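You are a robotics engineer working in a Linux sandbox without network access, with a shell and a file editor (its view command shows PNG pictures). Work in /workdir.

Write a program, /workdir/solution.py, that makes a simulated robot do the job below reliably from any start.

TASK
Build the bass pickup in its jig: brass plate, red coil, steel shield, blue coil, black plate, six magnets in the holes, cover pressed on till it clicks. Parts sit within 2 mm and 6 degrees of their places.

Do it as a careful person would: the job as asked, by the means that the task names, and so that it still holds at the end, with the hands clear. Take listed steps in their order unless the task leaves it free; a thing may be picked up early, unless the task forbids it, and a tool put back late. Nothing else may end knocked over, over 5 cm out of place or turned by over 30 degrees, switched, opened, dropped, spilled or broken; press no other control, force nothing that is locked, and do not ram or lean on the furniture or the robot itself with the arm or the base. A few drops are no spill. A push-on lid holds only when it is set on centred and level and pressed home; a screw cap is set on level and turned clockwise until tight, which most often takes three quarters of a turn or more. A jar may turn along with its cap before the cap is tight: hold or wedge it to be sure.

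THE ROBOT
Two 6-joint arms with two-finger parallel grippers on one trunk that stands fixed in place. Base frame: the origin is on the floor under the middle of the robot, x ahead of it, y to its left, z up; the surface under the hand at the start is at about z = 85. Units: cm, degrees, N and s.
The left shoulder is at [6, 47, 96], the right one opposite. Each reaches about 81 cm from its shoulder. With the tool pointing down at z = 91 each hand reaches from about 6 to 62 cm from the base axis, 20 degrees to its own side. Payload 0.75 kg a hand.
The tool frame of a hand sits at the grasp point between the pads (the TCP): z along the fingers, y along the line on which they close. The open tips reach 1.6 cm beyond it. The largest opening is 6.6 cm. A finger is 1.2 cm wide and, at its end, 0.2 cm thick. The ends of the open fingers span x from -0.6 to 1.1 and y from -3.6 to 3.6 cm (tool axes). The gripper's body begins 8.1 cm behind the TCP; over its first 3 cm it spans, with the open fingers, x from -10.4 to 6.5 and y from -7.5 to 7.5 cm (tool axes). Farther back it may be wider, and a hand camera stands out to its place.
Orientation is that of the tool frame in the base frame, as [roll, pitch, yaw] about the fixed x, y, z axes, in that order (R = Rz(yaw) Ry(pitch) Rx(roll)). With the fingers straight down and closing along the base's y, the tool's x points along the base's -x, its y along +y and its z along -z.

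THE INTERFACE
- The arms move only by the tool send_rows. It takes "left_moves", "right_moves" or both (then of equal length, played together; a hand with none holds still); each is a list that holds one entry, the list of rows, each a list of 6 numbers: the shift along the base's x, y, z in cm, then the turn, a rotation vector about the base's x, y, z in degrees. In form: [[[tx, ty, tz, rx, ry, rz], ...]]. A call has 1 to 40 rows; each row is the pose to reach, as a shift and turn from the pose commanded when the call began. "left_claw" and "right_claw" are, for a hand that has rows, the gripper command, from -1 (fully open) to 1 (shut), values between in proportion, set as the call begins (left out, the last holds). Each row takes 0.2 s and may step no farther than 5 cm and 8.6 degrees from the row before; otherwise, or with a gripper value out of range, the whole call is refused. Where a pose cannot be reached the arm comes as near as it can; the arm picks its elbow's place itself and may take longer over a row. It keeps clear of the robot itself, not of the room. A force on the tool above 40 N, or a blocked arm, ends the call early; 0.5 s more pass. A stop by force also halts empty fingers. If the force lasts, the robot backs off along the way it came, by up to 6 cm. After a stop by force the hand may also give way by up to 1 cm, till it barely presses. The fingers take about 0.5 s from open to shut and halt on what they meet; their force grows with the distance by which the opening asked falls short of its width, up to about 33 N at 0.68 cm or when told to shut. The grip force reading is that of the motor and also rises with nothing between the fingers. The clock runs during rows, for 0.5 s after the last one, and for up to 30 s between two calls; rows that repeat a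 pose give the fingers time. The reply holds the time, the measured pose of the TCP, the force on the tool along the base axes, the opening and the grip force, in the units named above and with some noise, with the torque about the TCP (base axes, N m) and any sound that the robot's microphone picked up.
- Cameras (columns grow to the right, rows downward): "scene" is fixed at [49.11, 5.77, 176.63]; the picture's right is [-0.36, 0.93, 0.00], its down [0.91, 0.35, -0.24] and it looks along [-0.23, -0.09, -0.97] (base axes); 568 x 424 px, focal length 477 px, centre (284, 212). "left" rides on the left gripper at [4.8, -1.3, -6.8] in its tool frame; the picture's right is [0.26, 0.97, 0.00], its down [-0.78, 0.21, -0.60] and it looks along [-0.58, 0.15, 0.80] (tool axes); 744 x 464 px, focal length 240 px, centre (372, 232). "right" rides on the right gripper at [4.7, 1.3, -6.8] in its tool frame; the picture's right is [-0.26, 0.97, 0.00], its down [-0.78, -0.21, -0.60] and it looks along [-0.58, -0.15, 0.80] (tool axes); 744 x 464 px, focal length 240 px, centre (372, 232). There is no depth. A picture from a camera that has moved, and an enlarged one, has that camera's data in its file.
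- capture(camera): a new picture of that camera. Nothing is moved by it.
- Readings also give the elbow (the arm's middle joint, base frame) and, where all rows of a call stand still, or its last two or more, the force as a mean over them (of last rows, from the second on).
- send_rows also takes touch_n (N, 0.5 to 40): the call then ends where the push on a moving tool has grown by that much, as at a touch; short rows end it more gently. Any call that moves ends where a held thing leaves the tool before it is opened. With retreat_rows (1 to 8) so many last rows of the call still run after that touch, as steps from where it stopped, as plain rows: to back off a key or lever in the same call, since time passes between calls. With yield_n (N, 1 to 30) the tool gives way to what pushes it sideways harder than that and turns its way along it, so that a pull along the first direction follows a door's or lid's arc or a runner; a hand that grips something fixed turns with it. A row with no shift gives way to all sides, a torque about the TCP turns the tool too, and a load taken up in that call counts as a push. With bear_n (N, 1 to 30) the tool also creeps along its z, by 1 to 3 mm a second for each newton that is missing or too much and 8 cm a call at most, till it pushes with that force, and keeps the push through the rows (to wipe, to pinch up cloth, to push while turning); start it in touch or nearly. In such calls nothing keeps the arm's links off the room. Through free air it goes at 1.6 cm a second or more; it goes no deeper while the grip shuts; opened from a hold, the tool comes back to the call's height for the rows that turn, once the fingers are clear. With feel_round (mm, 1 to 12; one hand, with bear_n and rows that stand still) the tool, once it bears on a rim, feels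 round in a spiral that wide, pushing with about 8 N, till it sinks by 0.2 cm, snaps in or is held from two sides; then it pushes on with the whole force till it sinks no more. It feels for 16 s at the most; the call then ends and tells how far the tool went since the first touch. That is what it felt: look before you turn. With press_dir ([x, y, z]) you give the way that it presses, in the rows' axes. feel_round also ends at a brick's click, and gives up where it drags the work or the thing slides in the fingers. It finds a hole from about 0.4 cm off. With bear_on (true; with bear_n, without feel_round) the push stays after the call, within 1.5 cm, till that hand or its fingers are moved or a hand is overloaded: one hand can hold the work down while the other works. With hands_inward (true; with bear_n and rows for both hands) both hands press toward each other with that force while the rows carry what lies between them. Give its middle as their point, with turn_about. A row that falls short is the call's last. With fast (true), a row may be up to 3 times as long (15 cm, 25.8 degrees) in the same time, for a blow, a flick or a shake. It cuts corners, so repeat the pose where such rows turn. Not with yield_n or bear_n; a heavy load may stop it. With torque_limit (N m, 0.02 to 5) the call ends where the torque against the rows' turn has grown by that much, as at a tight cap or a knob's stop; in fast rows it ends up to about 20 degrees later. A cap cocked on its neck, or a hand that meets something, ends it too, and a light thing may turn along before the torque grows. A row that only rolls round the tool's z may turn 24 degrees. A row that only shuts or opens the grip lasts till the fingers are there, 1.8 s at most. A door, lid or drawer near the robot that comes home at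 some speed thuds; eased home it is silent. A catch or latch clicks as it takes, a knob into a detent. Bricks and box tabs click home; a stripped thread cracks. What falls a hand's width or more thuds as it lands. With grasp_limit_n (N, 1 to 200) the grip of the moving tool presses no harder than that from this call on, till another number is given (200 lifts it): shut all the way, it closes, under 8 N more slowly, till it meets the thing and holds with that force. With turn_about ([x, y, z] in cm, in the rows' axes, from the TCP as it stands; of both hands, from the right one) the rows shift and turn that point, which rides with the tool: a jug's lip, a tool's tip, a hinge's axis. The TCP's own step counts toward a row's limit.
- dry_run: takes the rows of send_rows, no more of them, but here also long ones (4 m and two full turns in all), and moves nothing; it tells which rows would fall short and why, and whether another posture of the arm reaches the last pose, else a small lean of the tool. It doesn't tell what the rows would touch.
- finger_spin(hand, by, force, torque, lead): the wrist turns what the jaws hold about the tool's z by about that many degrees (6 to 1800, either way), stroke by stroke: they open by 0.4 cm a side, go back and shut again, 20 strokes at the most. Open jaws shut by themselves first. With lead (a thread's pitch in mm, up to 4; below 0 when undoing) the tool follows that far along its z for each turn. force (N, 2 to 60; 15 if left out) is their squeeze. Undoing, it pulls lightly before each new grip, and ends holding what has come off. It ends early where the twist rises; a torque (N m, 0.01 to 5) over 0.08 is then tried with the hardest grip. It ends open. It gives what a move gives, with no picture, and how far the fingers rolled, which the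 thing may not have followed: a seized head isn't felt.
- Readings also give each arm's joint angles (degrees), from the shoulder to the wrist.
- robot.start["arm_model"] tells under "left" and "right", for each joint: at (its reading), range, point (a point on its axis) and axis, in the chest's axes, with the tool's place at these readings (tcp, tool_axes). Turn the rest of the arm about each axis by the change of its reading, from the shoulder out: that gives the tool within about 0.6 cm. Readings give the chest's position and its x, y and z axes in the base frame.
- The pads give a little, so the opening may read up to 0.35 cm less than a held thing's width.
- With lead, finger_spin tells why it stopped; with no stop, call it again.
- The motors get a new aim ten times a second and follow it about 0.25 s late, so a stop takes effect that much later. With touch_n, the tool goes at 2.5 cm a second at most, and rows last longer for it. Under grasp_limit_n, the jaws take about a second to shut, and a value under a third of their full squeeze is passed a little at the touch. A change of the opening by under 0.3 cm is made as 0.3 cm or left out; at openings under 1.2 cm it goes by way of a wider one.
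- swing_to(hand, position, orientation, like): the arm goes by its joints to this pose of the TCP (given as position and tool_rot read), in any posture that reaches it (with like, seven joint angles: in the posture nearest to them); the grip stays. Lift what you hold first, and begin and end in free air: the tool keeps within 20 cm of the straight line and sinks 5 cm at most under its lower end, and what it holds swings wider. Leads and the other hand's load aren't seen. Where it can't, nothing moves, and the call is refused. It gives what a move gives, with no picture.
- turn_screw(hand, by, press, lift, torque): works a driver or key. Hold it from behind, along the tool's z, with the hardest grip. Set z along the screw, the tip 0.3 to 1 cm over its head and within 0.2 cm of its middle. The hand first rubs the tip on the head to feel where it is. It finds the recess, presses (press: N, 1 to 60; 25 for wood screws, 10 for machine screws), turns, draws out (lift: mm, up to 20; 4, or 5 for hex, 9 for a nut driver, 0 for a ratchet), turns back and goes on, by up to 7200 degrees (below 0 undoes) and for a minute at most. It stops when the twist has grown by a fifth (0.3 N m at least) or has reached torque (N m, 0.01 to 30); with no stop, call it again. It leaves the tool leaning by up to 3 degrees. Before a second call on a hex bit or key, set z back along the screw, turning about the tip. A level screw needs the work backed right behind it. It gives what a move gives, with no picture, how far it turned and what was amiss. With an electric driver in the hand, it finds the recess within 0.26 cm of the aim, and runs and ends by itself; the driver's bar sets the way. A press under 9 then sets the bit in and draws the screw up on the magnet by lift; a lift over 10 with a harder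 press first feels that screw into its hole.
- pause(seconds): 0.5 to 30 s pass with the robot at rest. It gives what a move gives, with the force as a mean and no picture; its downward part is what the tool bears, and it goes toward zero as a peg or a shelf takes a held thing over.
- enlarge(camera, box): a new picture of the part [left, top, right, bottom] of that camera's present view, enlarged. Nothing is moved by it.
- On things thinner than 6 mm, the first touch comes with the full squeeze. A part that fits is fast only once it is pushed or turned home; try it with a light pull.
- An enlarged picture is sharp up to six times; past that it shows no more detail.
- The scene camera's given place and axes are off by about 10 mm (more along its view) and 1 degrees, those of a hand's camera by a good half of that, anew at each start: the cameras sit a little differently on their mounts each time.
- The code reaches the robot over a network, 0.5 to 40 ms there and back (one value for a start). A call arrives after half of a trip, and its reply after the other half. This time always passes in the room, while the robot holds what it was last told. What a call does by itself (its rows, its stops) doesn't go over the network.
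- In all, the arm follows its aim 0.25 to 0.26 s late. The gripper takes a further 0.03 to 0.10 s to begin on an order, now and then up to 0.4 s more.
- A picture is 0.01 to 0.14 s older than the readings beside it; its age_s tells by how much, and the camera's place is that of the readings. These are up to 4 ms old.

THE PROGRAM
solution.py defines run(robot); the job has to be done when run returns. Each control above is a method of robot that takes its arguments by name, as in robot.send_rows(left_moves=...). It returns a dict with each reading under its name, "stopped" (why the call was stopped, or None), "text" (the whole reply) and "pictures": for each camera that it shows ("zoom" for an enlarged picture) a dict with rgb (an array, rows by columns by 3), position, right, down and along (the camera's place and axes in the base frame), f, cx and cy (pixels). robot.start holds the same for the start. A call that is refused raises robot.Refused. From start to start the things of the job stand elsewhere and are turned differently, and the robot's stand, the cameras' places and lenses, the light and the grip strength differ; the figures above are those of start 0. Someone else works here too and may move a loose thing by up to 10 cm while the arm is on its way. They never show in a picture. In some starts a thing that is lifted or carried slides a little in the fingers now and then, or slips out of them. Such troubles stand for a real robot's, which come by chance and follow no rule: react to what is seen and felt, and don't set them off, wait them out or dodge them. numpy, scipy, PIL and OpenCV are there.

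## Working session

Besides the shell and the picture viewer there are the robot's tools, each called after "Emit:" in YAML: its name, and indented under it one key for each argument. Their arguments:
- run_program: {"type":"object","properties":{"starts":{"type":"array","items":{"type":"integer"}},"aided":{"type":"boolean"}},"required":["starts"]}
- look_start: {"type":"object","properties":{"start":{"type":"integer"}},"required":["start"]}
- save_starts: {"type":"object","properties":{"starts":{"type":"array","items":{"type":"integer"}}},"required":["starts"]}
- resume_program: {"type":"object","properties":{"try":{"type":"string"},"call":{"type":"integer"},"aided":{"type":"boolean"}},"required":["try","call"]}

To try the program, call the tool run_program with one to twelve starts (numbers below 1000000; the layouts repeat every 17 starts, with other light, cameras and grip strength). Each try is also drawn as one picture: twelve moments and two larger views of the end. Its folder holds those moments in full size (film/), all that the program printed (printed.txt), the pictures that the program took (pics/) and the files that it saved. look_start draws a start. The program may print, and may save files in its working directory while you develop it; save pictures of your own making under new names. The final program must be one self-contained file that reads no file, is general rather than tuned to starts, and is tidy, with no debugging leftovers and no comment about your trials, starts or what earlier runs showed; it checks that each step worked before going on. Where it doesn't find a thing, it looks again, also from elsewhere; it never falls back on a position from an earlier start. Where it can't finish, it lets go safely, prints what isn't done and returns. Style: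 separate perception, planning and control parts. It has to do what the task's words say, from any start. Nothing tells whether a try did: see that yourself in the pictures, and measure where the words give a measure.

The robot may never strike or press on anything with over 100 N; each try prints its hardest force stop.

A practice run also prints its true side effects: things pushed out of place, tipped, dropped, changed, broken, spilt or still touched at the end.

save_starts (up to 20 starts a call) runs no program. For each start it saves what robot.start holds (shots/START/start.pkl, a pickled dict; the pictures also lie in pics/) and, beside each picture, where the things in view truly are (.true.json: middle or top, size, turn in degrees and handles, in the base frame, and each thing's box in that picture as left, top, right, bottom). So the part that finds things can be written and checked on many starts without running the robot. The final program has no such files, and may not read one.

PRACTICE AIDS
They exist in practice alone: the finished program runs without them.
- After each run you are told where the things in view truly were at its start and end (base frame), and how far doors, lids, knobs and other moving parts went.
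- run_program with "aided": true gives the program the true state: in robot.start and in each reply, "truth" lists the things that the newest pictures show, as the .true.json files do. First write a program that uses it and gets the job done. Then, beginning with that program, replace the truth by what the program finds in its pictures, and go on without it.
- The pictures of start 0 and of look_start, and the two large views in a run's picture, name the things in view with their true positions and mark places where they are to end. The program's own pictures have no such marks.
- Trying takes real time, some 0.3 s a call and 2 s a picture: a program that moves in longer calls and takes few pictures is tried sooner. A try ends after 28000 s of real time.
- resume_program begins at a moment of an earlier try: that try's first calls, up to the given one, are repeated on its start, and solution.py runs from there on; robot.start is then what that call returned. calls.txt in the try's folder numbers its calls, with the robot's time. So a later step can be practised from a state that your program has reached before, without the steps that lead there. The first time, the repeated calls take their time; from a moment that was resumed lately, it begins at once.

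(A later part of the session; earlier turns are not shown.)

Emit:
run_program:
  starts: [0]
  aided: true

```text
start 0: the program ran to its end; ended at 27 s after 28 calls; force stops 0; side effects: none; picture: runs/002_start0/film.png
truly, at the start (base frame, cm): brass plate middle [48.1, 5.5, 87.7], turned 1.0 degrees; red coil middle [48.2, -7.3, 86.8], turned 1.0 degrees; steel shield middle [48.3, -13.5, 86.4], turned 1.0 degrees; blue coil middle [48.1, 11.9, 86.8], turned 1.0 degrees; black plate middle [48.2, -1.1, 86.4], turned 1.0 degrees; pole magnet middle [33.2, -12.6, 86.9], turned -90.0 degrees; pole magnet middle [33.2, -16.6, 86.9], turned -90.0 degrees; pole magnet middle [33.2, -20.6, 86.9], turned -90.0 degrees; pole magnet middle [37.0, -12.6, 86.9], turned -90.0 degrees; pole magnet middle [37.0, -16.6, 86.9], turned -90.0 degrees; pole magnet middle [37.0, -20.6, 86.9], turned -90.0 degrees; pickup cover middle [48.0, 18.5, 87.6], turned 1.0 degrees; magnet rack middle [35.1, -16.6, 85.7], turned -90.0 degrees; pickup parts rack middle [48.1, 2.3, 85.6], turned -89.0 degrees; sanding block middle [63.0, -1.0, 86.5], turned -10.0 degrees; felt buffing block middle [63.0, -13.0, 86.5], turned -78.0 degrees
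truly, at the end (base frame, cm): brass plate middle [48.1, 5.5, 87.7], turned 1.0 degrees; red coil middle [48.2, -7.3, 86.8], turned 1.0 degrees; steel shield middle [48.3, -13.5, 86.4], turned 1.0 degrees; blue coil middle [48.1, 11.9, 86.8], turned 1.0 degrees; black plate middle [48.2, -1.1, 86.4], turned 1.0 degrees; pole magnet middle [33.2, -12.6, 86.9], turned -90.0 degrees; pole magnet middle [33.2, -16.6, 86.9], turned -90.0 degrees; pole magnet middle [33.2, -20.6, 86.9], turned -90.0 degrees; pole magnet middle [37.0, -12.6, 86.9], turned -90.0 degrees; pole magnet middle [37.0, -16.6, 86.9], turned -90.0 degrees; pole magnet middle [37.0, -20.6, 86.9], turned -90.0 degrees; pickup cover middle [48.0, 18.5, 87.6], turned 1.0 degrees; magnet rack middle [35.1, -16.6, 85.7], turned -90.0 degrees; pickup parts rack middle [48.1, 2.3, 85.6], turned -89.0 degrees; felt buffing block middle [63.0, -13.0, 86.5], turned -78.0 degrees; wax tin lid middle [65.0, -23.0, 87.9], turned -90.0 degrees
: [11.98, -36.81, 124.2]
left joints allow a turn about the tool's z of: [200.0, -140.0]
chest position: [0.0, 0.02, 96.0]
chest axes: [[1.0, 0.0, 0.0], [0.0, 1.0, 0.0], [0.0, 0.0, 1.0]]
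right cmd [ 30 -35 110] [180.   0. 180.] -> [30.18, -35.06, 110.06] [180.0, -1.0, 180.0] [11.8, 6.4, 7.9] None [] 5.3
taken dict_keys(['stopped', 'text', 'taken', 'truth', 'pictures'])
{'position': array([ 49.11,   5.77, 176.63]), 'right': array([-0.3574,  0.934 ,  0.    ]), 'down': array([ 0.906 ,  0.3467, -0.2429]), 'along': array([-0.2269, -0.0868, -0.97  ]), 'f': 2248.0, 'cx': 138.0, 'cy': 33.0, 'age_s': 0.081, 'rgb': (424, 568, 3)}
{'position': array([ 49.11,   5.77, 176.63]), 'right': array([-0.3574,  0.934 ,  0.    ]), 'down': array([ 0.906 ,  0.3467, -0.2429]), 'along': array([-0.2269, -0.0868, -0.97  ]), 'f': 2852.9, 'cx': 711.5, 'cy': 224.0, 'age_s': 0.101, 'rgb': (424, 568, 3)}
{'position': array([ 49.11,   5.77, 176.63]), 'right': array([-0.3574,  0.934 ,  0.    ]), 'down': array([ 0.906 ,  0.3467, -0.2429]), 'along': array([-0.2269, -0.0868, -0.97  ]), 'f': 1926.8, 'cx': 522.2, 'cy': -113.1, 'age_s': 0.077, 'rgb': (424, 568, 3)}
{'position': array([ 49.11,   5.77, 176.63]), 'right': array([-0.3574,  0.934 ,  0.    ]), 'down': array([ 0.906 ,  0.3467, -0.2429]), 'along': array([-0.2269, -0.0868, -0.97  ]), 'f': 1686.0, 'cx': 121.5, 'cy': -222.6, 'age_s': 0.097, 'rgb': (424, 568, 3)}
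3.53 times; it has an f, cx and cy of its own
left cmd [36  3 98] [180.   0. 180.] -> [35.81, 3.3, 98.21] [-179.7, -0.1, -179.9] [-5.2, 9.0, -0.1] None [] 8.5
left cmd [36  3 93] [180.   0. 180.] -> [35.83, 3.25, 93.63] [-179.3, 0.1, -179.9] [2.2, -4.5, 6.2] None [] 9.8
left cmd [36  3 93] [180.   0.  90.] -> [35.72, 3.23, 93.22] [-178.4, -0.3, 90.0] [-2.4, 3.0, 2.7] None [] 13.2
left cmd [48  6 96] [180.   0. 180.] -> [45.81, 5.51, 95.88] [-178.8, 0.3, 164.6] [-6.2, 6.5, -0.6] None [] 15.9
left cmd [48 15 96] [180.   0. 180.] -> [45.17, 14.88, 93.6] [179.6, -3.0, 165.0] [0.9, -0.9, -6.0] None [] 17.7
left cmd [ 30  32 110] [180.   0. 180.] -> [28.15, 31.37, 109.63] [-179.2, -0.5, 165.0] [9.8, -7.9, 5.9] None [] 20.6
right cmd [ 48 -10  98] [180.   0. 180.] -> [47.82, -10.59, 98.16] [179.6, -0.3, -180.0] [-24.3, -22.7, -10.3] None [] 23.9
right cmd [ 48 -10  92] [180.   0. 180.] -> [47.67, -10.63, 89.96] [-178.8, -2.0, -180.0] [26.3, 24.5, 1.7] None [] 25.2
right cmd [ 35.  -16.6  93. ] [180.   0. 180.] -> [34.99, -16.93, 91.94] [-179.1, -1.4, 179.9] [15.0, 12.5, -0.8] None [] 27.2
```

```bash
cd /workdir && ls runs/002_start0 runs/002_start0/*/ && cat runs/002_start0/printed.txt | head -40; cat runs/002_start0/calls.txt
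```

```text
runs/002_start0:
calls.txt
film
film.png
pics
printed.txt
solution.py

runs/002_start0/film/:
00_0s.png
01_5s.png
02_5s.png
03_5s.png
04_5s.png
05_13s.png
06_13s.png
07_21s.png
08_21s.png
09_27s.png
10_27s.png
11_27s.png

runs/002_start0/pics/:
000_left.json
000_left.png
000_right.json
000_right.png
000_scene.json
000_scene.png
004_scene.json
004_scene.png
005_zoom.json
005_zoom.png
006_zoom.json
006_zoom.png
007_zoom.json
007_zoom.png
008_zoom.json
008_zoom.png
011_left.json
011_left.png
012_zoom.json
012_zoom.png
015_left.json
015_left.png
016_zoom.json
016_zoom.png
018_left.json
018_left.png
019_zoom.json
019_zoom.png
021_left.json
021_left.png
022_zoom.json
022_zoom.png
027_right.json
027_right.png
028_zoom.json
028_zoom.png
031_right.json
031_right.png
032_zoom.json
032_zoom.png
dict_keys(['stopped', 'text', 'time', 'left_position', 'left_tool_rot', 'left_force', 'left_torque', 'left_opening', 'left_grasp_force', 'left_joint angles', 'left_elbow', 'right_position', 'right_tool_rot', 'right_force', 'right_torque', 'right_opening', 'right_grasp_force', 'right_joint angles', 'right_elbow', 'chest position', 'chest axes', 'truth', 'pictures', 'arm_model'])
left cmd [ 30  32 110] [180.   0. 180.] -> [30.46, 31.6, 110.19] [-179.7, -0.6, -179.8] [10.5, -7.8, 6.1] None [] 2.8
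time: 2.8
left_position: [30.46, 31.6, 110.19]
left_tool_rot: [-179.7, -0.6, -179.8]
left_force: [10.5, -7.8, 6.1]
left_mean force: [10.7, -7.8, 5.81]
left_torque: [-0.15, -0.47, 0.04]
left_opening: 6.61
left_grasp_force: 0.1
left_joint angles: [31.8, -12.6, 0.0, 95.8, 0.6, 97.3, 32.0]
left_elbow: [5.4, 47.39, 126.62]
right_position: [26.49, -11.78, 111.5]
right_tool_rot: [-179.6, -0.3, 180.0]
right_force: [-1.3, -4.0, -2.9]
right_mean force: [-1.94, -3.92, -3.74]
right_torque: [0.24, -0.05, 0.03]
right_opening: 6.61
right_grasp_force: 0.1
right_joint angles: [59.7, 11.5, 0.0, 64.5, 0.1, 104.5, 59.7]
right_elbow: [11.98, -36.81, 124.2]
left joints allow a turn about the tool's z of: [200.0, -140.0]
chest position: [0.0, 0.02, 96.0]
chest axes: [[1.0, 0.0, 0.0], [0.0, 1.0, 0.0], [0.0, 0.0, 1.0]]
right cmd [ 30 -35 110] [180.   0. 180.] -> [30.18, -35.06, 110.06] [180.0, -1.0, 180.0] [11.8, 6.4, 7.9] None [] 5.3
taken dict_keys(['stopped', 'text', 'taken', 'truth', 'pictures'])
{'position': array([ 49.11,   5.77, 176.63]), 'right': array([-0.3574,  0.934 ,  0.    ]), 'down': array([ 0.906 ,  0.3467, -0.2429]), 'along': array([-0.2269, -0.0868, -0.97  ]), 'f': 2248.0, 'cx': 138.0, 'cy': 33.0, 'age_s': 0.081, 'rgb': (424, 568, 3)}
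{'position': array([ 49.11,   5.77, 176.63]), 'right': array([-0.3574,  0.934 ,  0.    ]), 'down': array([ 0.906 ,  0.3467, -0.2429]), 'along': array([-0.2269, -0.0868, -0.97  ]), 'f': 2852.9, 'cx': 711.5, 'cy': 224.0, 'age_s': 0.101, 'rgb': (424, 568, 3)}
{'position': array([ 49.11,   5.77, 176.63]), 'right': array([-0.3574,  0.934 ,  0.    ]), 'down': array([ 0.906 ,  0.3467, -0.2429]), 'along': array([-0.2269, -0.0868, -0.97  ]), 'f': 1926.8, 'cx': 522.2, 'cy': -113.1, 'age_s': 0.077, 'rgb': (424, 568, 3)}
{'position': array([ 49.11,   5.77, 176.63]), 'right': array([-0.3574,  0.934 ,  0.    ]), 'down': array([ 0.906 ,  0.3467, -0.2429]), 'along': array([-0.2269, -0.0868, -0.97  ]), 'f': 1686.0, 'cx': 121.5, 'cy': -222.6, 'age_s': 0.097, 'rgb': (424, 568, 3)}
3.53 times; it has an f, cx and cy of its own
left cmd [36  3 98] [180.   0. 180.] -> [35.81, 3.3, 98.21] [-179.7, -0.1, -179.9] [-5.2, 9.0, -0.1] None [] 8.5
left cmd [36  3 93] [180.   0. 180.] -> [35.83, 3.25, 93.63] [-179.3, 0.1, -179.9] [2.2, -4.5, 6.2] None [] 9.8
left cmd [36  3 93] [180.   0.  90.] -> [35.72, 3.23, 93.22] [-178.4, -0.3, 90.0] [-2.4, 3.0, 2.7] None [] 13.2
left cmd [48  6 96] [180.   0. 180.] -> [45.81, 5.51, 95.88] [-178.8, 0.3, 164.6] [-6.2, 6.5, -0.6] None [] 15.9
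left cmd [48 15 96] [180.   0. 180.] -> [45.17, 14.88, 93.6] [179.6, -3.0, 165.0] [0.9, -0.9, -6.0] None [] 17.7
left cmd [ 30  32 110] [180.   0. 180.] -> [28.15, 31.37, 109.63] [-179.2, -0.5, 165.0] [9.8, -7.9, 5.9] None [] 20.6
right cmd [ 48 -10  98] [180.   0. 180.] -> [47.82, -10.59, 98.16] [179.6, -0.3, -180.0] [-24.3, -22.7, -10.3] None [] 23.9
right cmd [ 48 -10  92] [180.   0. 180.] -> [47.67, -10.63, 89.96] [-178.8, -2.0, -180.0] [26.3, 24.5, 1.7] None [] 25.2
right cmd [ 35.  -16.6  93. ] [180.   0. 180.] -> [34.99, -16.93, 91.94] [-179.1, -1.4, 179.9] [15.0, 12.5, -0.8] None [] 27.2
1 2.8 s send_rows
2 5.3 s send_rows
3 5.3 s capture
4 5.3 s enlarge
5 5.3 s enlarge
6 5.3 s enlarge
7 5.3 s enlarge
8 8.5 s send_rows
9 9.8 s send_rows
10 9.8 s capture
11 9.8 s enlarge
12 13.2 s send_rows
13 13.2 s capture
14 13.2 s enlarge
15 15.9 s send_rows
16 15.9 s capture
17 15.9 s enlarge
18 17.7 s send_rows
19 17.7 s capture
20 17.7 s enlarge
21 20.6 s send_rows
22 23.9 s send_rows
23 25.2 s send_rows
24 25.2 s capture
25 25.3 s enlarge
26 27.2 s send_rows
27 27.2 s capture
28 27.2 s enlarge
```

View /workdir/runs/002_start0/film.png

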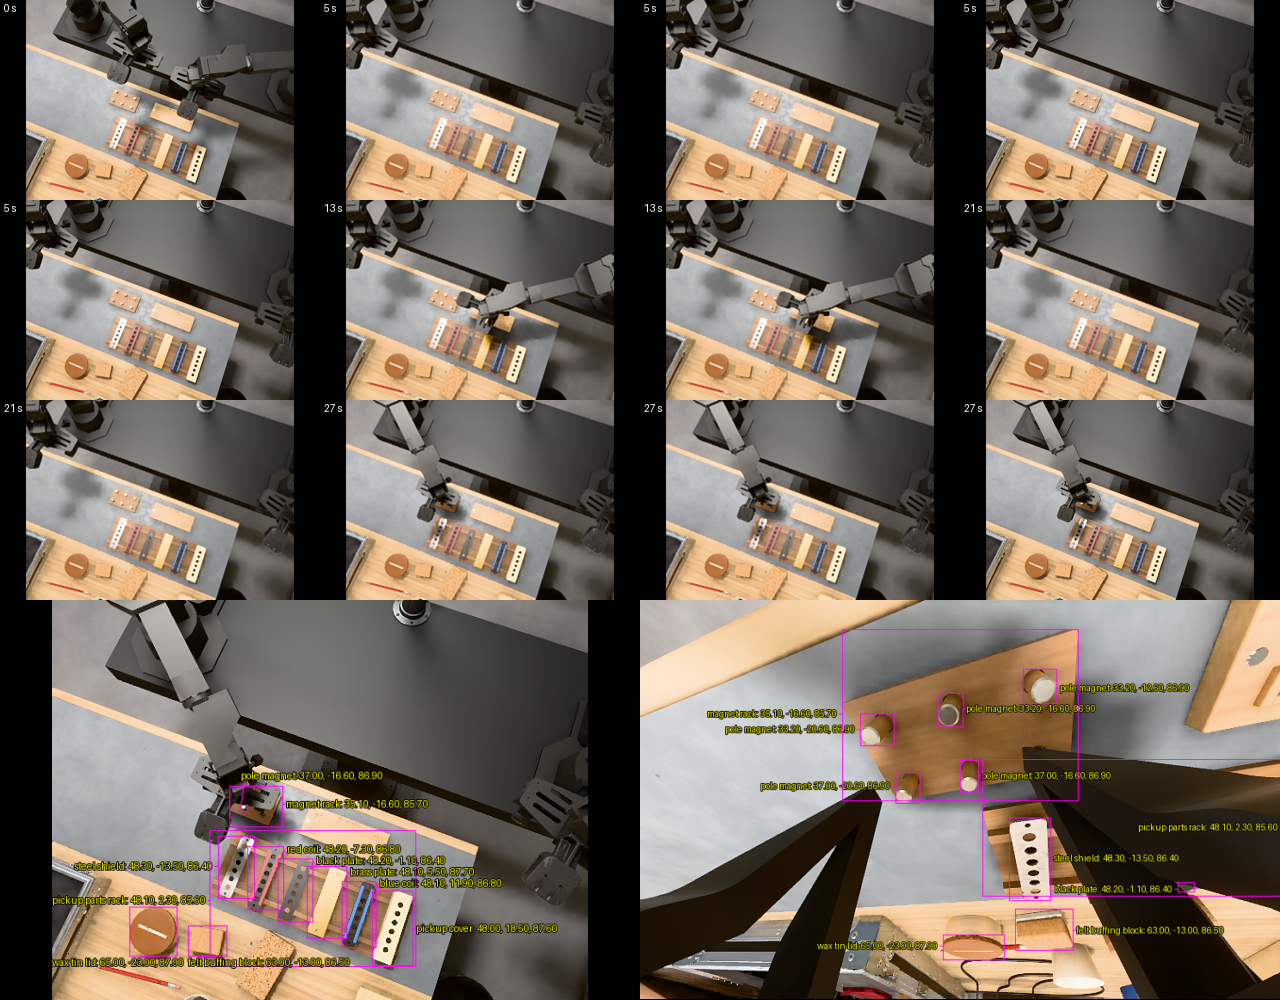

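```bash
cd /workdir && cat > dev/mont.py <<'EOF'
import sys
from PIL import Image, ImageDraw
def mont(files,out,cols=2,scale=1.0):
    ims=[Image.open(f).convert('RGB') for f in files]
    w=max(i.width for i in ims);h=max(i.height for i in ims)
    rows=(len(ims)+cols-1)//cols
    W=Image.new('RGB',(w*cols,h*rows))
    for j,(im,f) in enumerate(zip(ims,files)):
        ImageDraw.Draw(im).text((3,3),f.split('/')[-1],fill=(0,255,0))
        W.paste(im,((j%cols)*w,(j//cols)*h))
    if scale!=1: W=W.resize((int(W.width*scale),int(W.height*scale)),Image.LANCZOS)
    W.save(out)
if __name__=='__main__':
    mont(sys.argv[4:],sys.argv[1],int(sys.argv[2]),float(sys.argv[3]))
EOF
P=runs/002_start0/pics; python3 dev/mont.py dev/a.png 2 1.3 $P/00[5-8]_zoom.png;  python3 dev/mont.py dev/b.png 2 1 $P/011_left.png $P/012_zoom.png $P/015_left.png $P/016_zoom.png $P/018_left.png $P/019_zoom.png; python3 dev/mont.py dev/c.png 2 1 $P/021_left.png $P/022_zoom.png $P/027_right.png $P/028_zoom.png $P/031_right.png $P/032_zoom.png
```

```text
(no output)
```

View /workdir/dev/a.png

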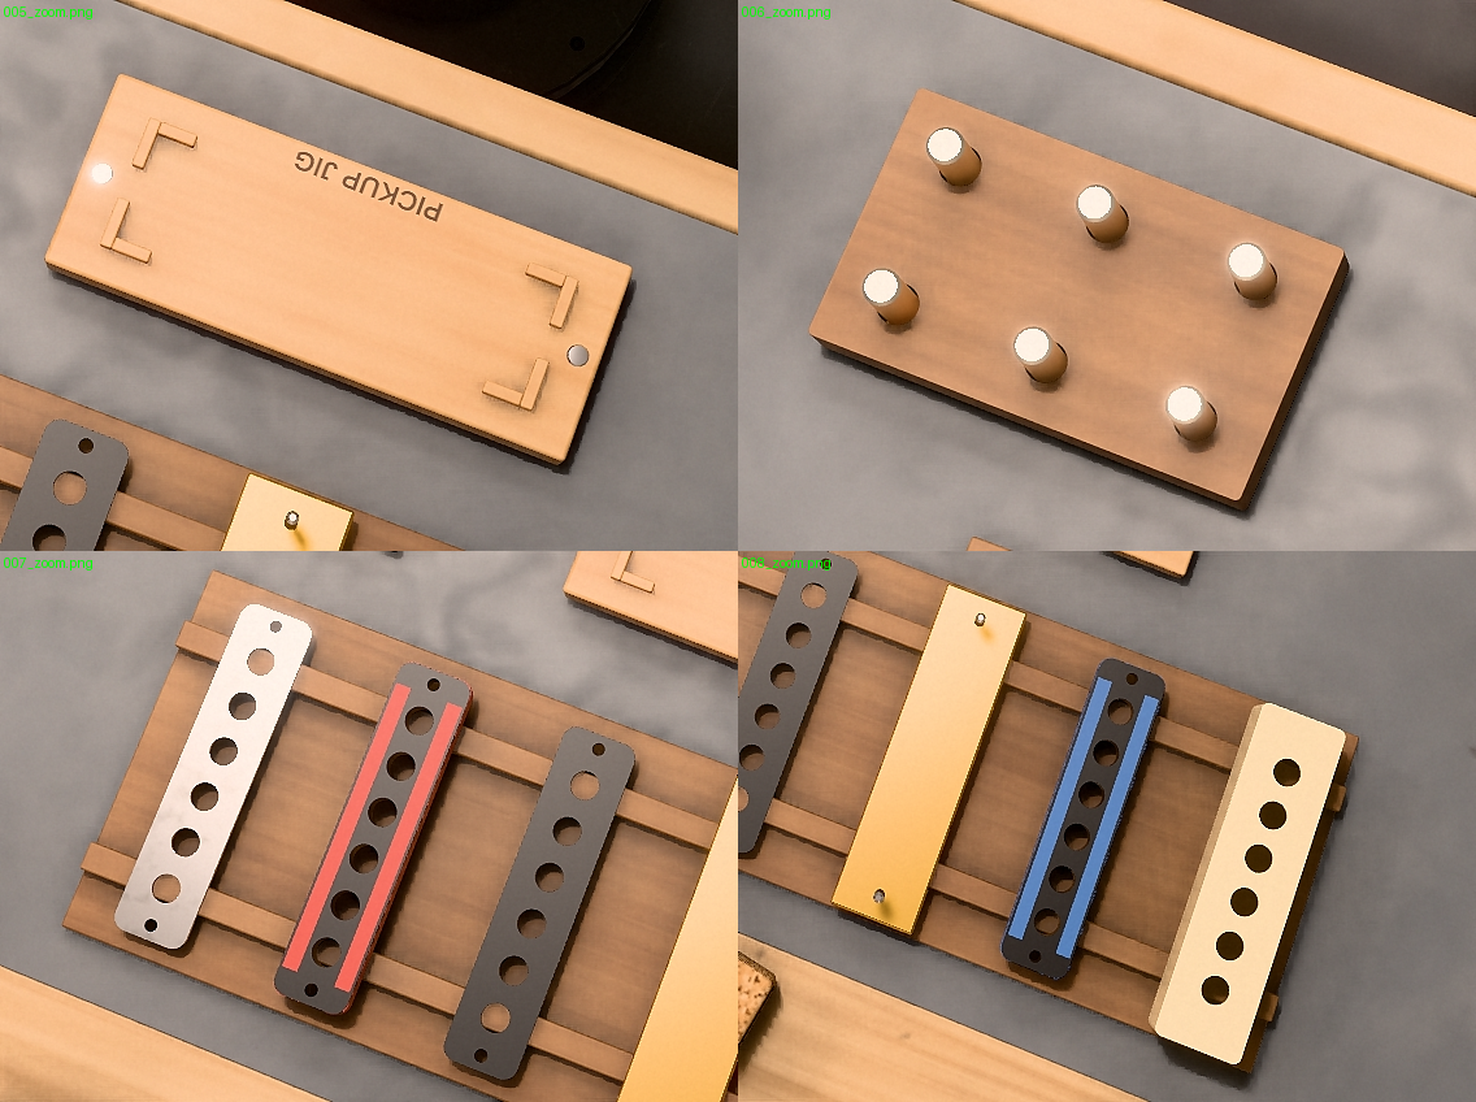

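View /workdir/dev/b.png

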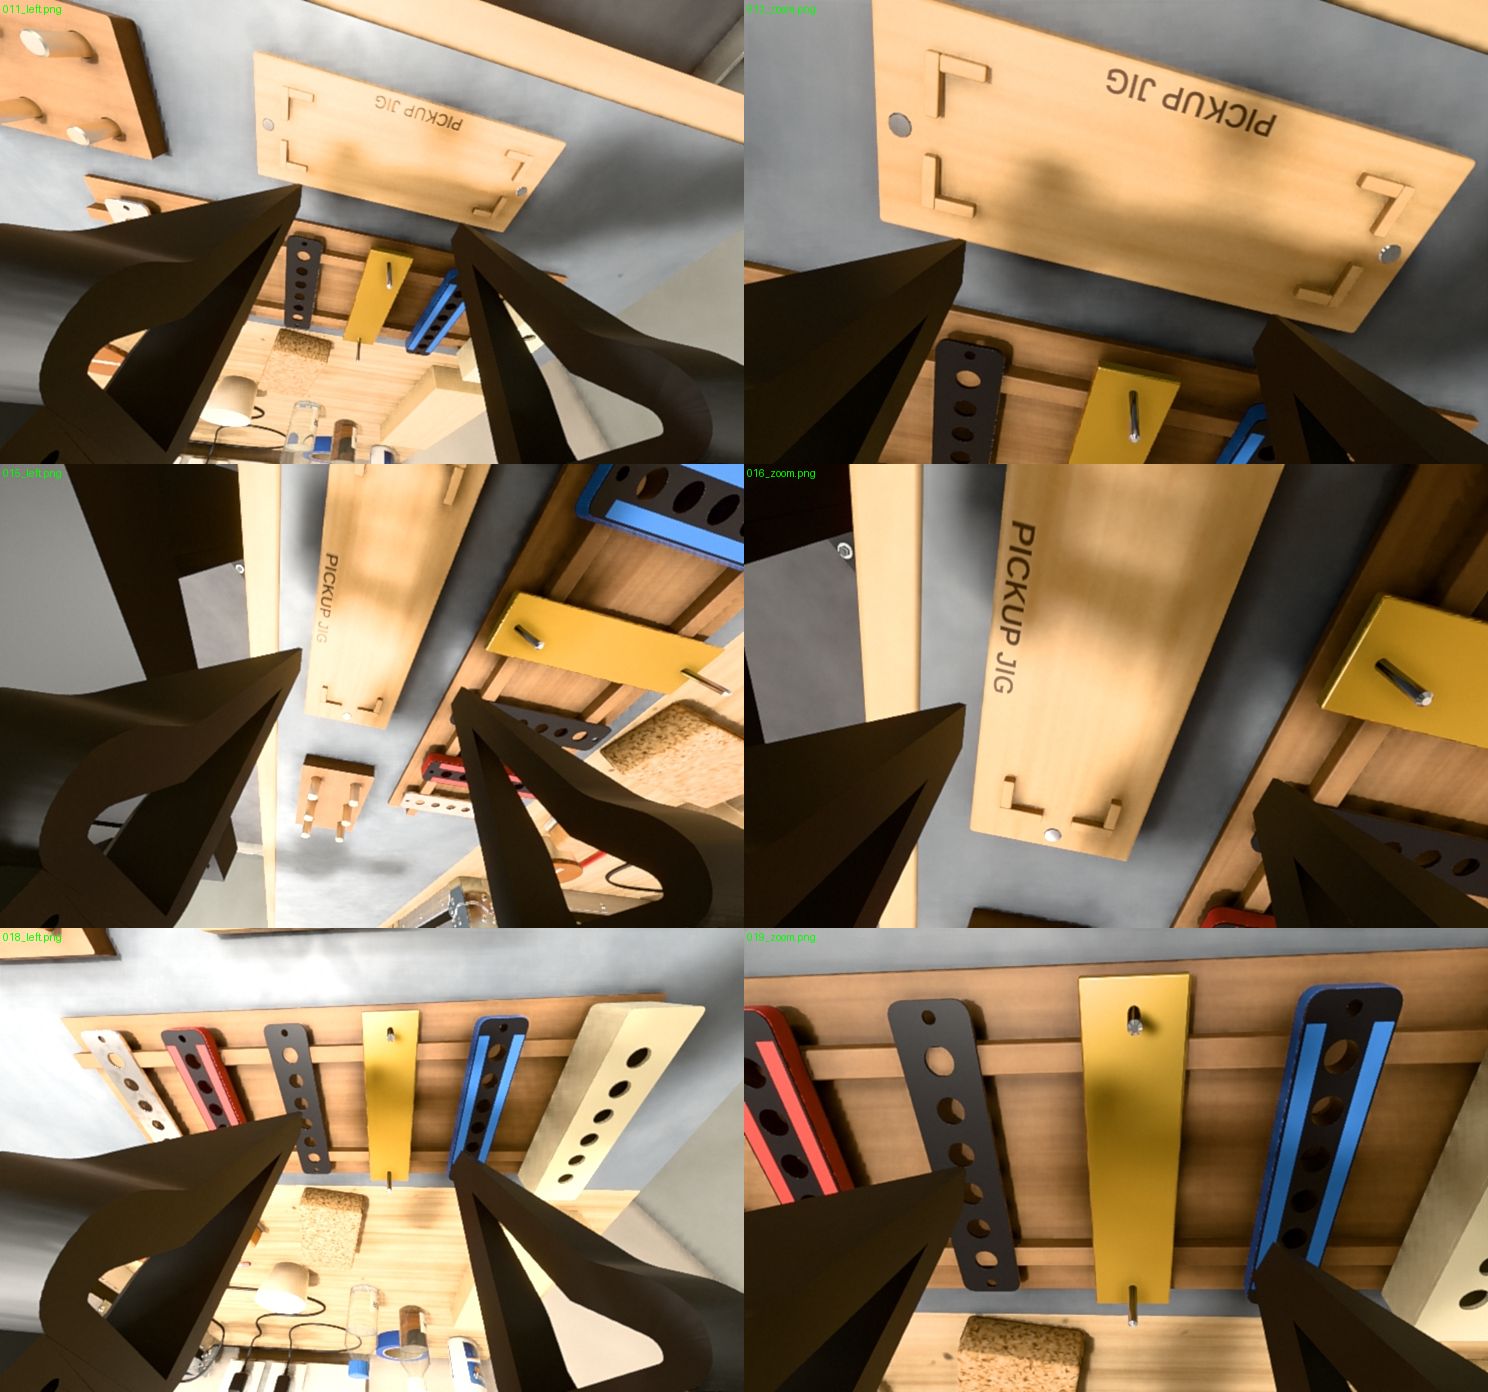

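View /workdir/dev/c.png

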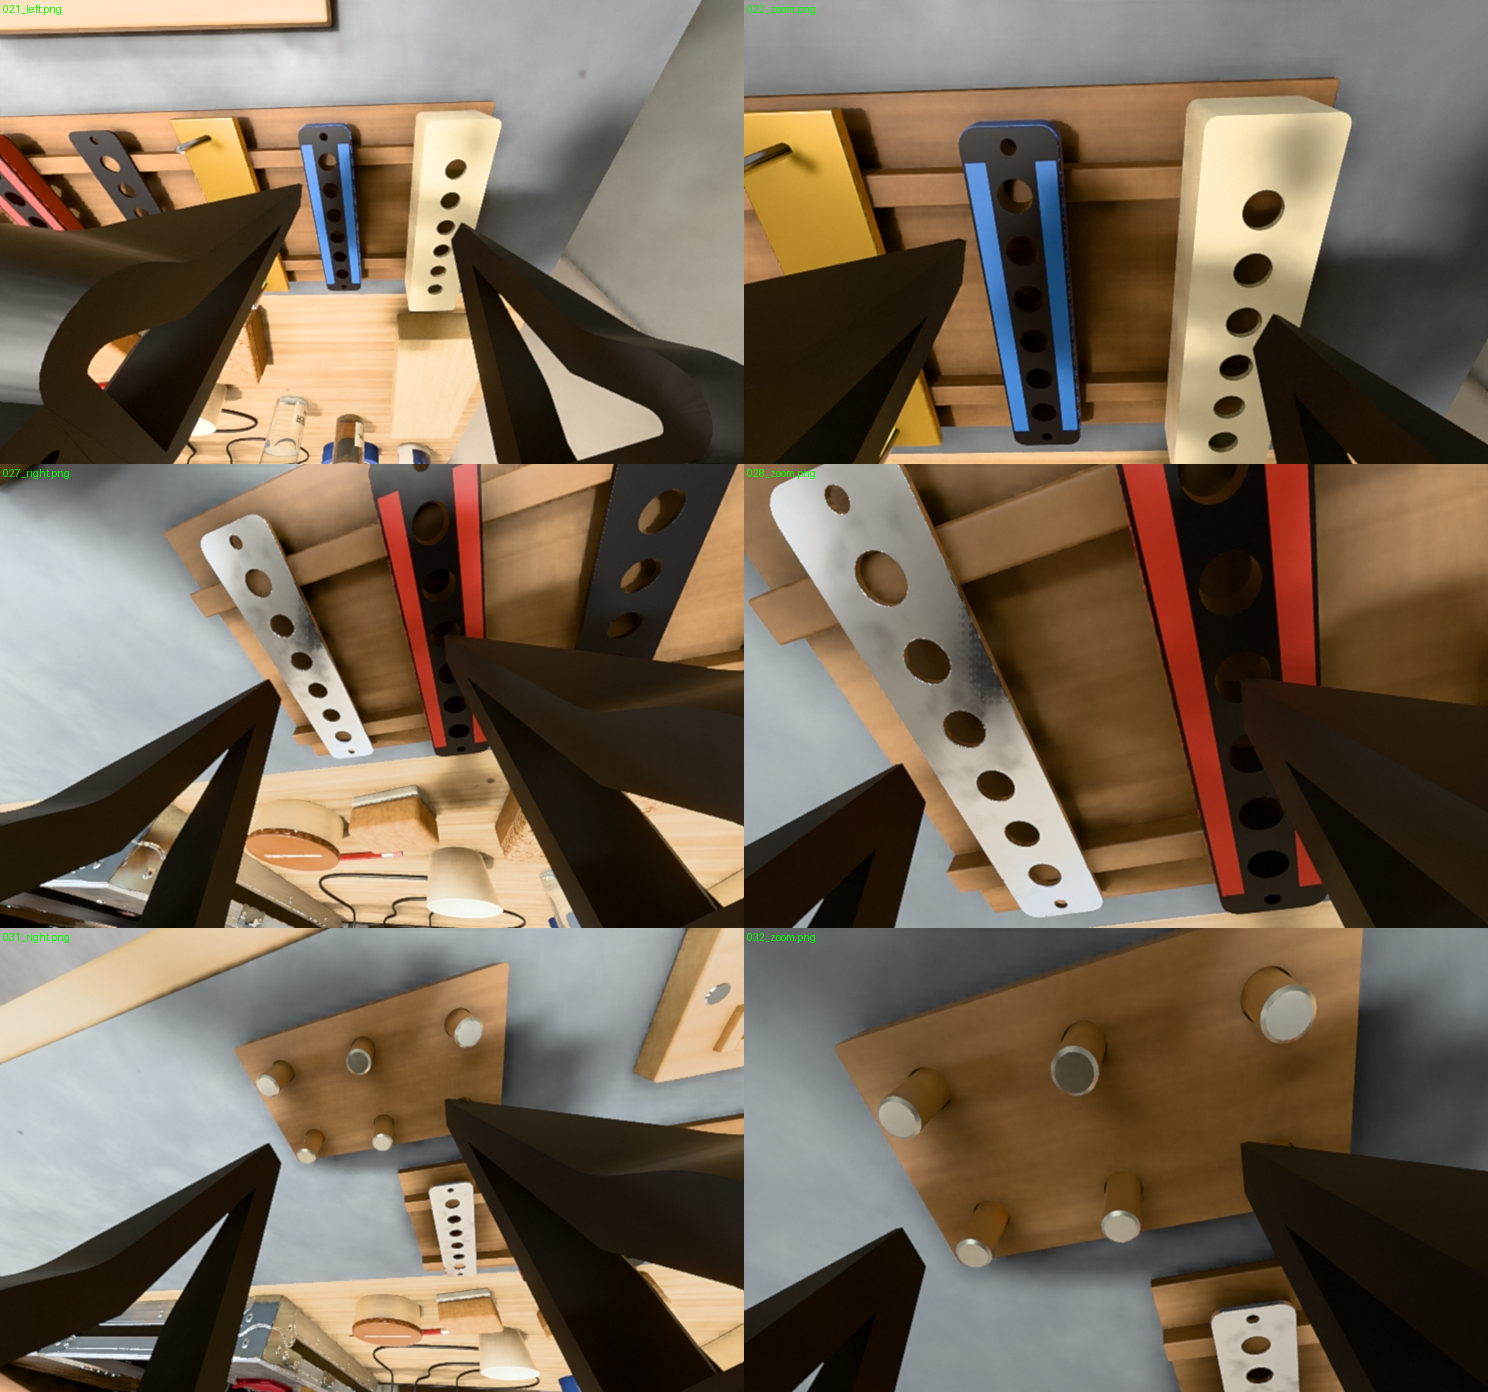

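```bash
cd /workdir && cat > dev/exp_head.py <<'EOF'
import numpy as np, json, pickle, time
from scipy.spatial.transform import Rotation as Rot
LOG=[]
def rot(rpy): return Rot.from_euler('xyz', rpy, degrees=True)
class Arm:
    def __init__(s, robot, side):
        s.robot, s.side = robot, side
        s.p = np.array(robot.start[side+'_position'], float)
        s.R = rot(robot.start[side+'_tool_rot'])
    def go(s, p, R=None, claw=None, step=3.0, hold=0, tag='', show=False, **kw):
        R = s.R if R is None else R
        d = np.array(p, float)-s.p
        rv = (R*s.R.inv()).as_rotvec(degrees=True)
        n = max(1, int(np.ceil(max(np.linalg.norm(d)/step, np.linalg.norm(rv)/8))))
        rows = [list(map(float, np.r_[d, rv]*(i+1)/n)) for i in range(n)]
        rows += [rows[-1]]*hold
        a = {s.side+'_moves': [rows]}
        if claw is not None: a[s.side+'_claw'] = claw
        r = s.robot.send_rows(**a, **kw)
        s.p, s.R = np.array(p, float), R
        s.log(r, tag)
        if show: print(r['text'])
        return r
    def log(s, r, tag):
        LOG.append(dict(side=s.side, tag=tag, p=s.p.copy(), R=s.R.as_matrix(), r={k:v for k,v in r.items() if k!='pictures'}))
        pickle.dump(LOG, open('log.pkl','wb'))
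    def pause(s, t, tag='pause'):
        r = s.robot.pause(seconds=t); s.log(r, tag); return r
def down(yaw, tilt=0, roll=0): return Rot.from_euler('z', yaw, degrees=True)*Rot.from_euler('y', -tilt, degrees=True)*Rot.from_euler('x', roll, degrees=True)*rot([180,0,180])
EOF
cat dev/exp_head.py > solution.py; cat >> solution.py <<'EOF'
def run(robot):
    t0=time.time()
    L, R = Arm(robot,'left'), Arm(robot,'right')
    L.go([30,32,110], down(0))
    p0=np.array([35,1,95.])
    R.go(p0+[0,0,5], down(90,25), show=True)
    R.go(p0, down(90,25))
    for t in (0.5,0.5,1,2,4,8): R.pause(t)
    for ax in range(3):
        e=np.eye(3)[ax]
        for k in list(range(1,9))+list(range(7,-9,-1))+list(range(-7,1)):
            R.go(p0+e*k*0.15, tag='ax%d'%ax)
    for ax in range(3):
        e=np.eye(3)[ax]
        for k in list(range(1,5))+list(range(3,-5,-1))+list(range(-3,1)):
            R.go(p0, Rot.from_rotvec(e*k*0.7,degrees=True)*down(90,25), tag='rot%d'%ax)
    for c in (0.5,0,-0.1,0.1,0.6,0.7,0.75,0.8,0.9,1,-1):
        R.go(p0, claw=c, tag='claw%g'%c)
    R.go([50,10,95], tag='far', show=True)
    R.go(R.p-[5,5,0], tag='back', show=True)
    print(robot.dry_run(right_moves=[[[10,10,0,0,0,0]]]))
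    print('real', time.time()-t0)
EOF
```

```text
(no output)
```

Emit:
run_program:
  starts: [0]

```text
start 0: the program ran to its end; ended at 143 s after 167 calls; force stops 0; side effects: none; picture: runs/003_start0/film.png
truly, at the start (base frame, cm): brass plate middle [48.1, 5.5, 87.7], turned 1.0 degrees; red coil middle [48.2, -7.3, 86.8], turned 1.0 degrees; steel shield middle [48.3, -13.5, 86.4], turned 1.0 degrees; blue coil middle [48.1, 11.9, 86.8], turned 1.0 degrees; black plate middle [48.2, -1.1, 86.4], turned 1.0 degrees; pole magnet middle [33.2, -12.6, 86.9], turned -90.0 degrees; pole magnet middle [33.2, -16.6, 86.9], turned -90.0 degrees; pole magnet middle [33.2, -20.6, 86.9], turned -90.0 degrees; pole magnet middle [37.0, -12.6, 86.9], turned -90.0 degrees; pole magnet middle [37.0, -16.6, 86.9], turned -90.0 degrees; pole magnet middle [37.0, -20.6, 86.9], turned -90.0 degrees; pickup cover middle [48.0, 18.5, 87.6], turned 1.0 degrees; magnet rack middle [35.1, -16.6, 85.7], turned -90.0 degrees; pickup parts rack middle [48.1, 2.3, 85.6], turned -89.0 degrees; sanding block middle [63.0, -1.0, 86.5], turned -10.0 degrees; felt buffing block middle [63.0, -13.0, 86.5], turned -78.0 degrees
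truly, at the end (base frame, cm): brass plate middle [48.1, 5.5, 87.7], turned 1.0 degrees; red coil middle [48.2, -7.3, 86.8], turned 1.0 degrees; steel shield middle [48.3, -13.5, 86.4], turned 1.0 degrees; blue coil middle [48.1, 11.9, 86.8], turned 1.0 degrees; black plate middle [48.2, -1.1, 86.4], turned 1.0 degrees; pole magnet middle [33.2, -12.6, 86.9], turned -90.0 degrees; pole magnet middle [33.2, -16.6, 86.9], turned -90.0 degrees; pole magnet middle [33.2, -20.6, 86.9], turned -90.0 degrees; pole magnet middle [37.0, -12.6, 86.9], turned -90.0 degrees; pole magnet middle [37.0, -16.6, 86.9], turned -90.0 degrees; pole magnet middle [37.0, -20.6, 86.9], turned -90.0 degrees; pickup cover middle [48.0, 18.5, 87.6], turned 1.0 degrees; pickup parts rack middle [48.1, 2.3, 85.6], turned -89.0 degrees; magnet rack middle [35.1, -16.6, 85.7], turned -90.0 degrees; sanding block middle [63.0, -1.0, 86.5], turned -10.0 degrees; felt buffing block middle [63.0, -13.0, 86.5], turned -78.0 degrees
eft_joint angles: [31.8, -12.7, 0.0, 95.8, 0.6, 97.3, 32.0]
left_elbow: [5.28, 47.41, 126.6]
right_position: [34.67, 0.73, 99.97]
right_tool_rot: [178.3, 24.4, -90.4]
right_force: [-13.2, -17.8, -5.2]
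right_torque: [-0.12, -0.07, 0.02]
right_opening: 6.61
right_grasp_force: 0.1
right_joint angles: [53.5, 27.6, 0.0, 65.6, 16.7, 68.6, -40.2]
right_elbow: [17.42, -31.6, 119.8]
right joints allow a turn about the tool's z of: [210.0, -130.0]
chest position: [0.0, 0.02, 96.0]
chest axes: [[1.0, 0.0, 0.0], [0.0, 1.0, 0.0], [0.0, 0.0, 1.0]]
time: 141.9
left_position: [30.11, 31.86, 110.47]
left_tool_rot: [-179.4, -0.4, -179.8]
left_force: [-0.7, 0.8, 0.3]
left_torque: [0.01, 0.02, 0.02]
left_opening: 6.61
left_grasp_force: 0.0
left_joint angles: [31.6, -13.6, 0.0, 96.1, 0.8, 97.5, 31.9]
left_elbow: [4.91, 47.71, 126.61]
right_position: [42.94, 5.68, 94.56]
right_tool_rot: [178.0, 24.5, -90.1]
right_force: [-9.4, -10.7, 0.1]
right_torque: [0.28, -0.13, -0.05]
right_opening: 6.61
right_grasp_force: 0.2
right_joint angles: [49.7, 60.6, 0.0, 15.6, 17.1, 86.1, -39.1]
right_elbow: [24.82, -24.79, 105.49]
right hand out of reach, approached as far as the arm can: row 4 (row 4: the arm is stretched; short by 2.0 cm and 0.0 degrees)
right joints allow a turn about the tool's z of: [210.0, -130.0]
chest position: [0.0, 0.02, 96.0]
chest axes: [[1.0, 0.0, 0.0], [0.0, 1.0, 0.0], [0.0, 0.0, 1.0]]
time: 143.1
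left_position: [30.11, 31.86, 110.47]
left_tool_rot: [-179.4, -0.4, -179.8]
left_force: [0.3, -0.6, -0.1]
left_torque: [0.0, 0.03, 0.02]
left_opening: 6.61
left_grasp_force: 0.0
left_joint angles: [31.6, -13.6, 0.0, 96.1, 0.8, 97.5, 31.9]
left_elbow: [4.91, 47.71, 126.61]
right_position: [38.61, 0.96, 93.33]
right_tool_rot: [177.3, 23.5, -90.8]
right_force: [17.1, 19.5, -0.5]
right_torque: [-0.22, 0.08, 0.06]
right_opening: 6.61
right_grasp_force: 0.0
right_joint angles: [50.1, 36.3, 0.0, 63.3, 18.5, 64.7, -45.4]
right_elbow: [20.51, -29.7, 116.61]
right joints allow a turn about the tool's z of: [220.0, -130.0]
chest position: [0.0, 0.02, 96.0]
chest axes: [[1.0, 0.0, 0.0], [0.0, 1.0, 0.0], [0.0, 0.0, 1.0]]
{'stopped': None, 'text': 'right hand would fall short: row 1 (row 1: the arm is stretched; short by 7.2 cm and 0.0 degrees; no clear posture reaches the last pose from here)', 'right hand would fall short': 'row 1 (row 1: the arm is stretched; short by 7.2 cm and 0.0 degrees; no clear posture reaches the last pose from here)', 'pictures': {}}
real 138.17590165138245
```

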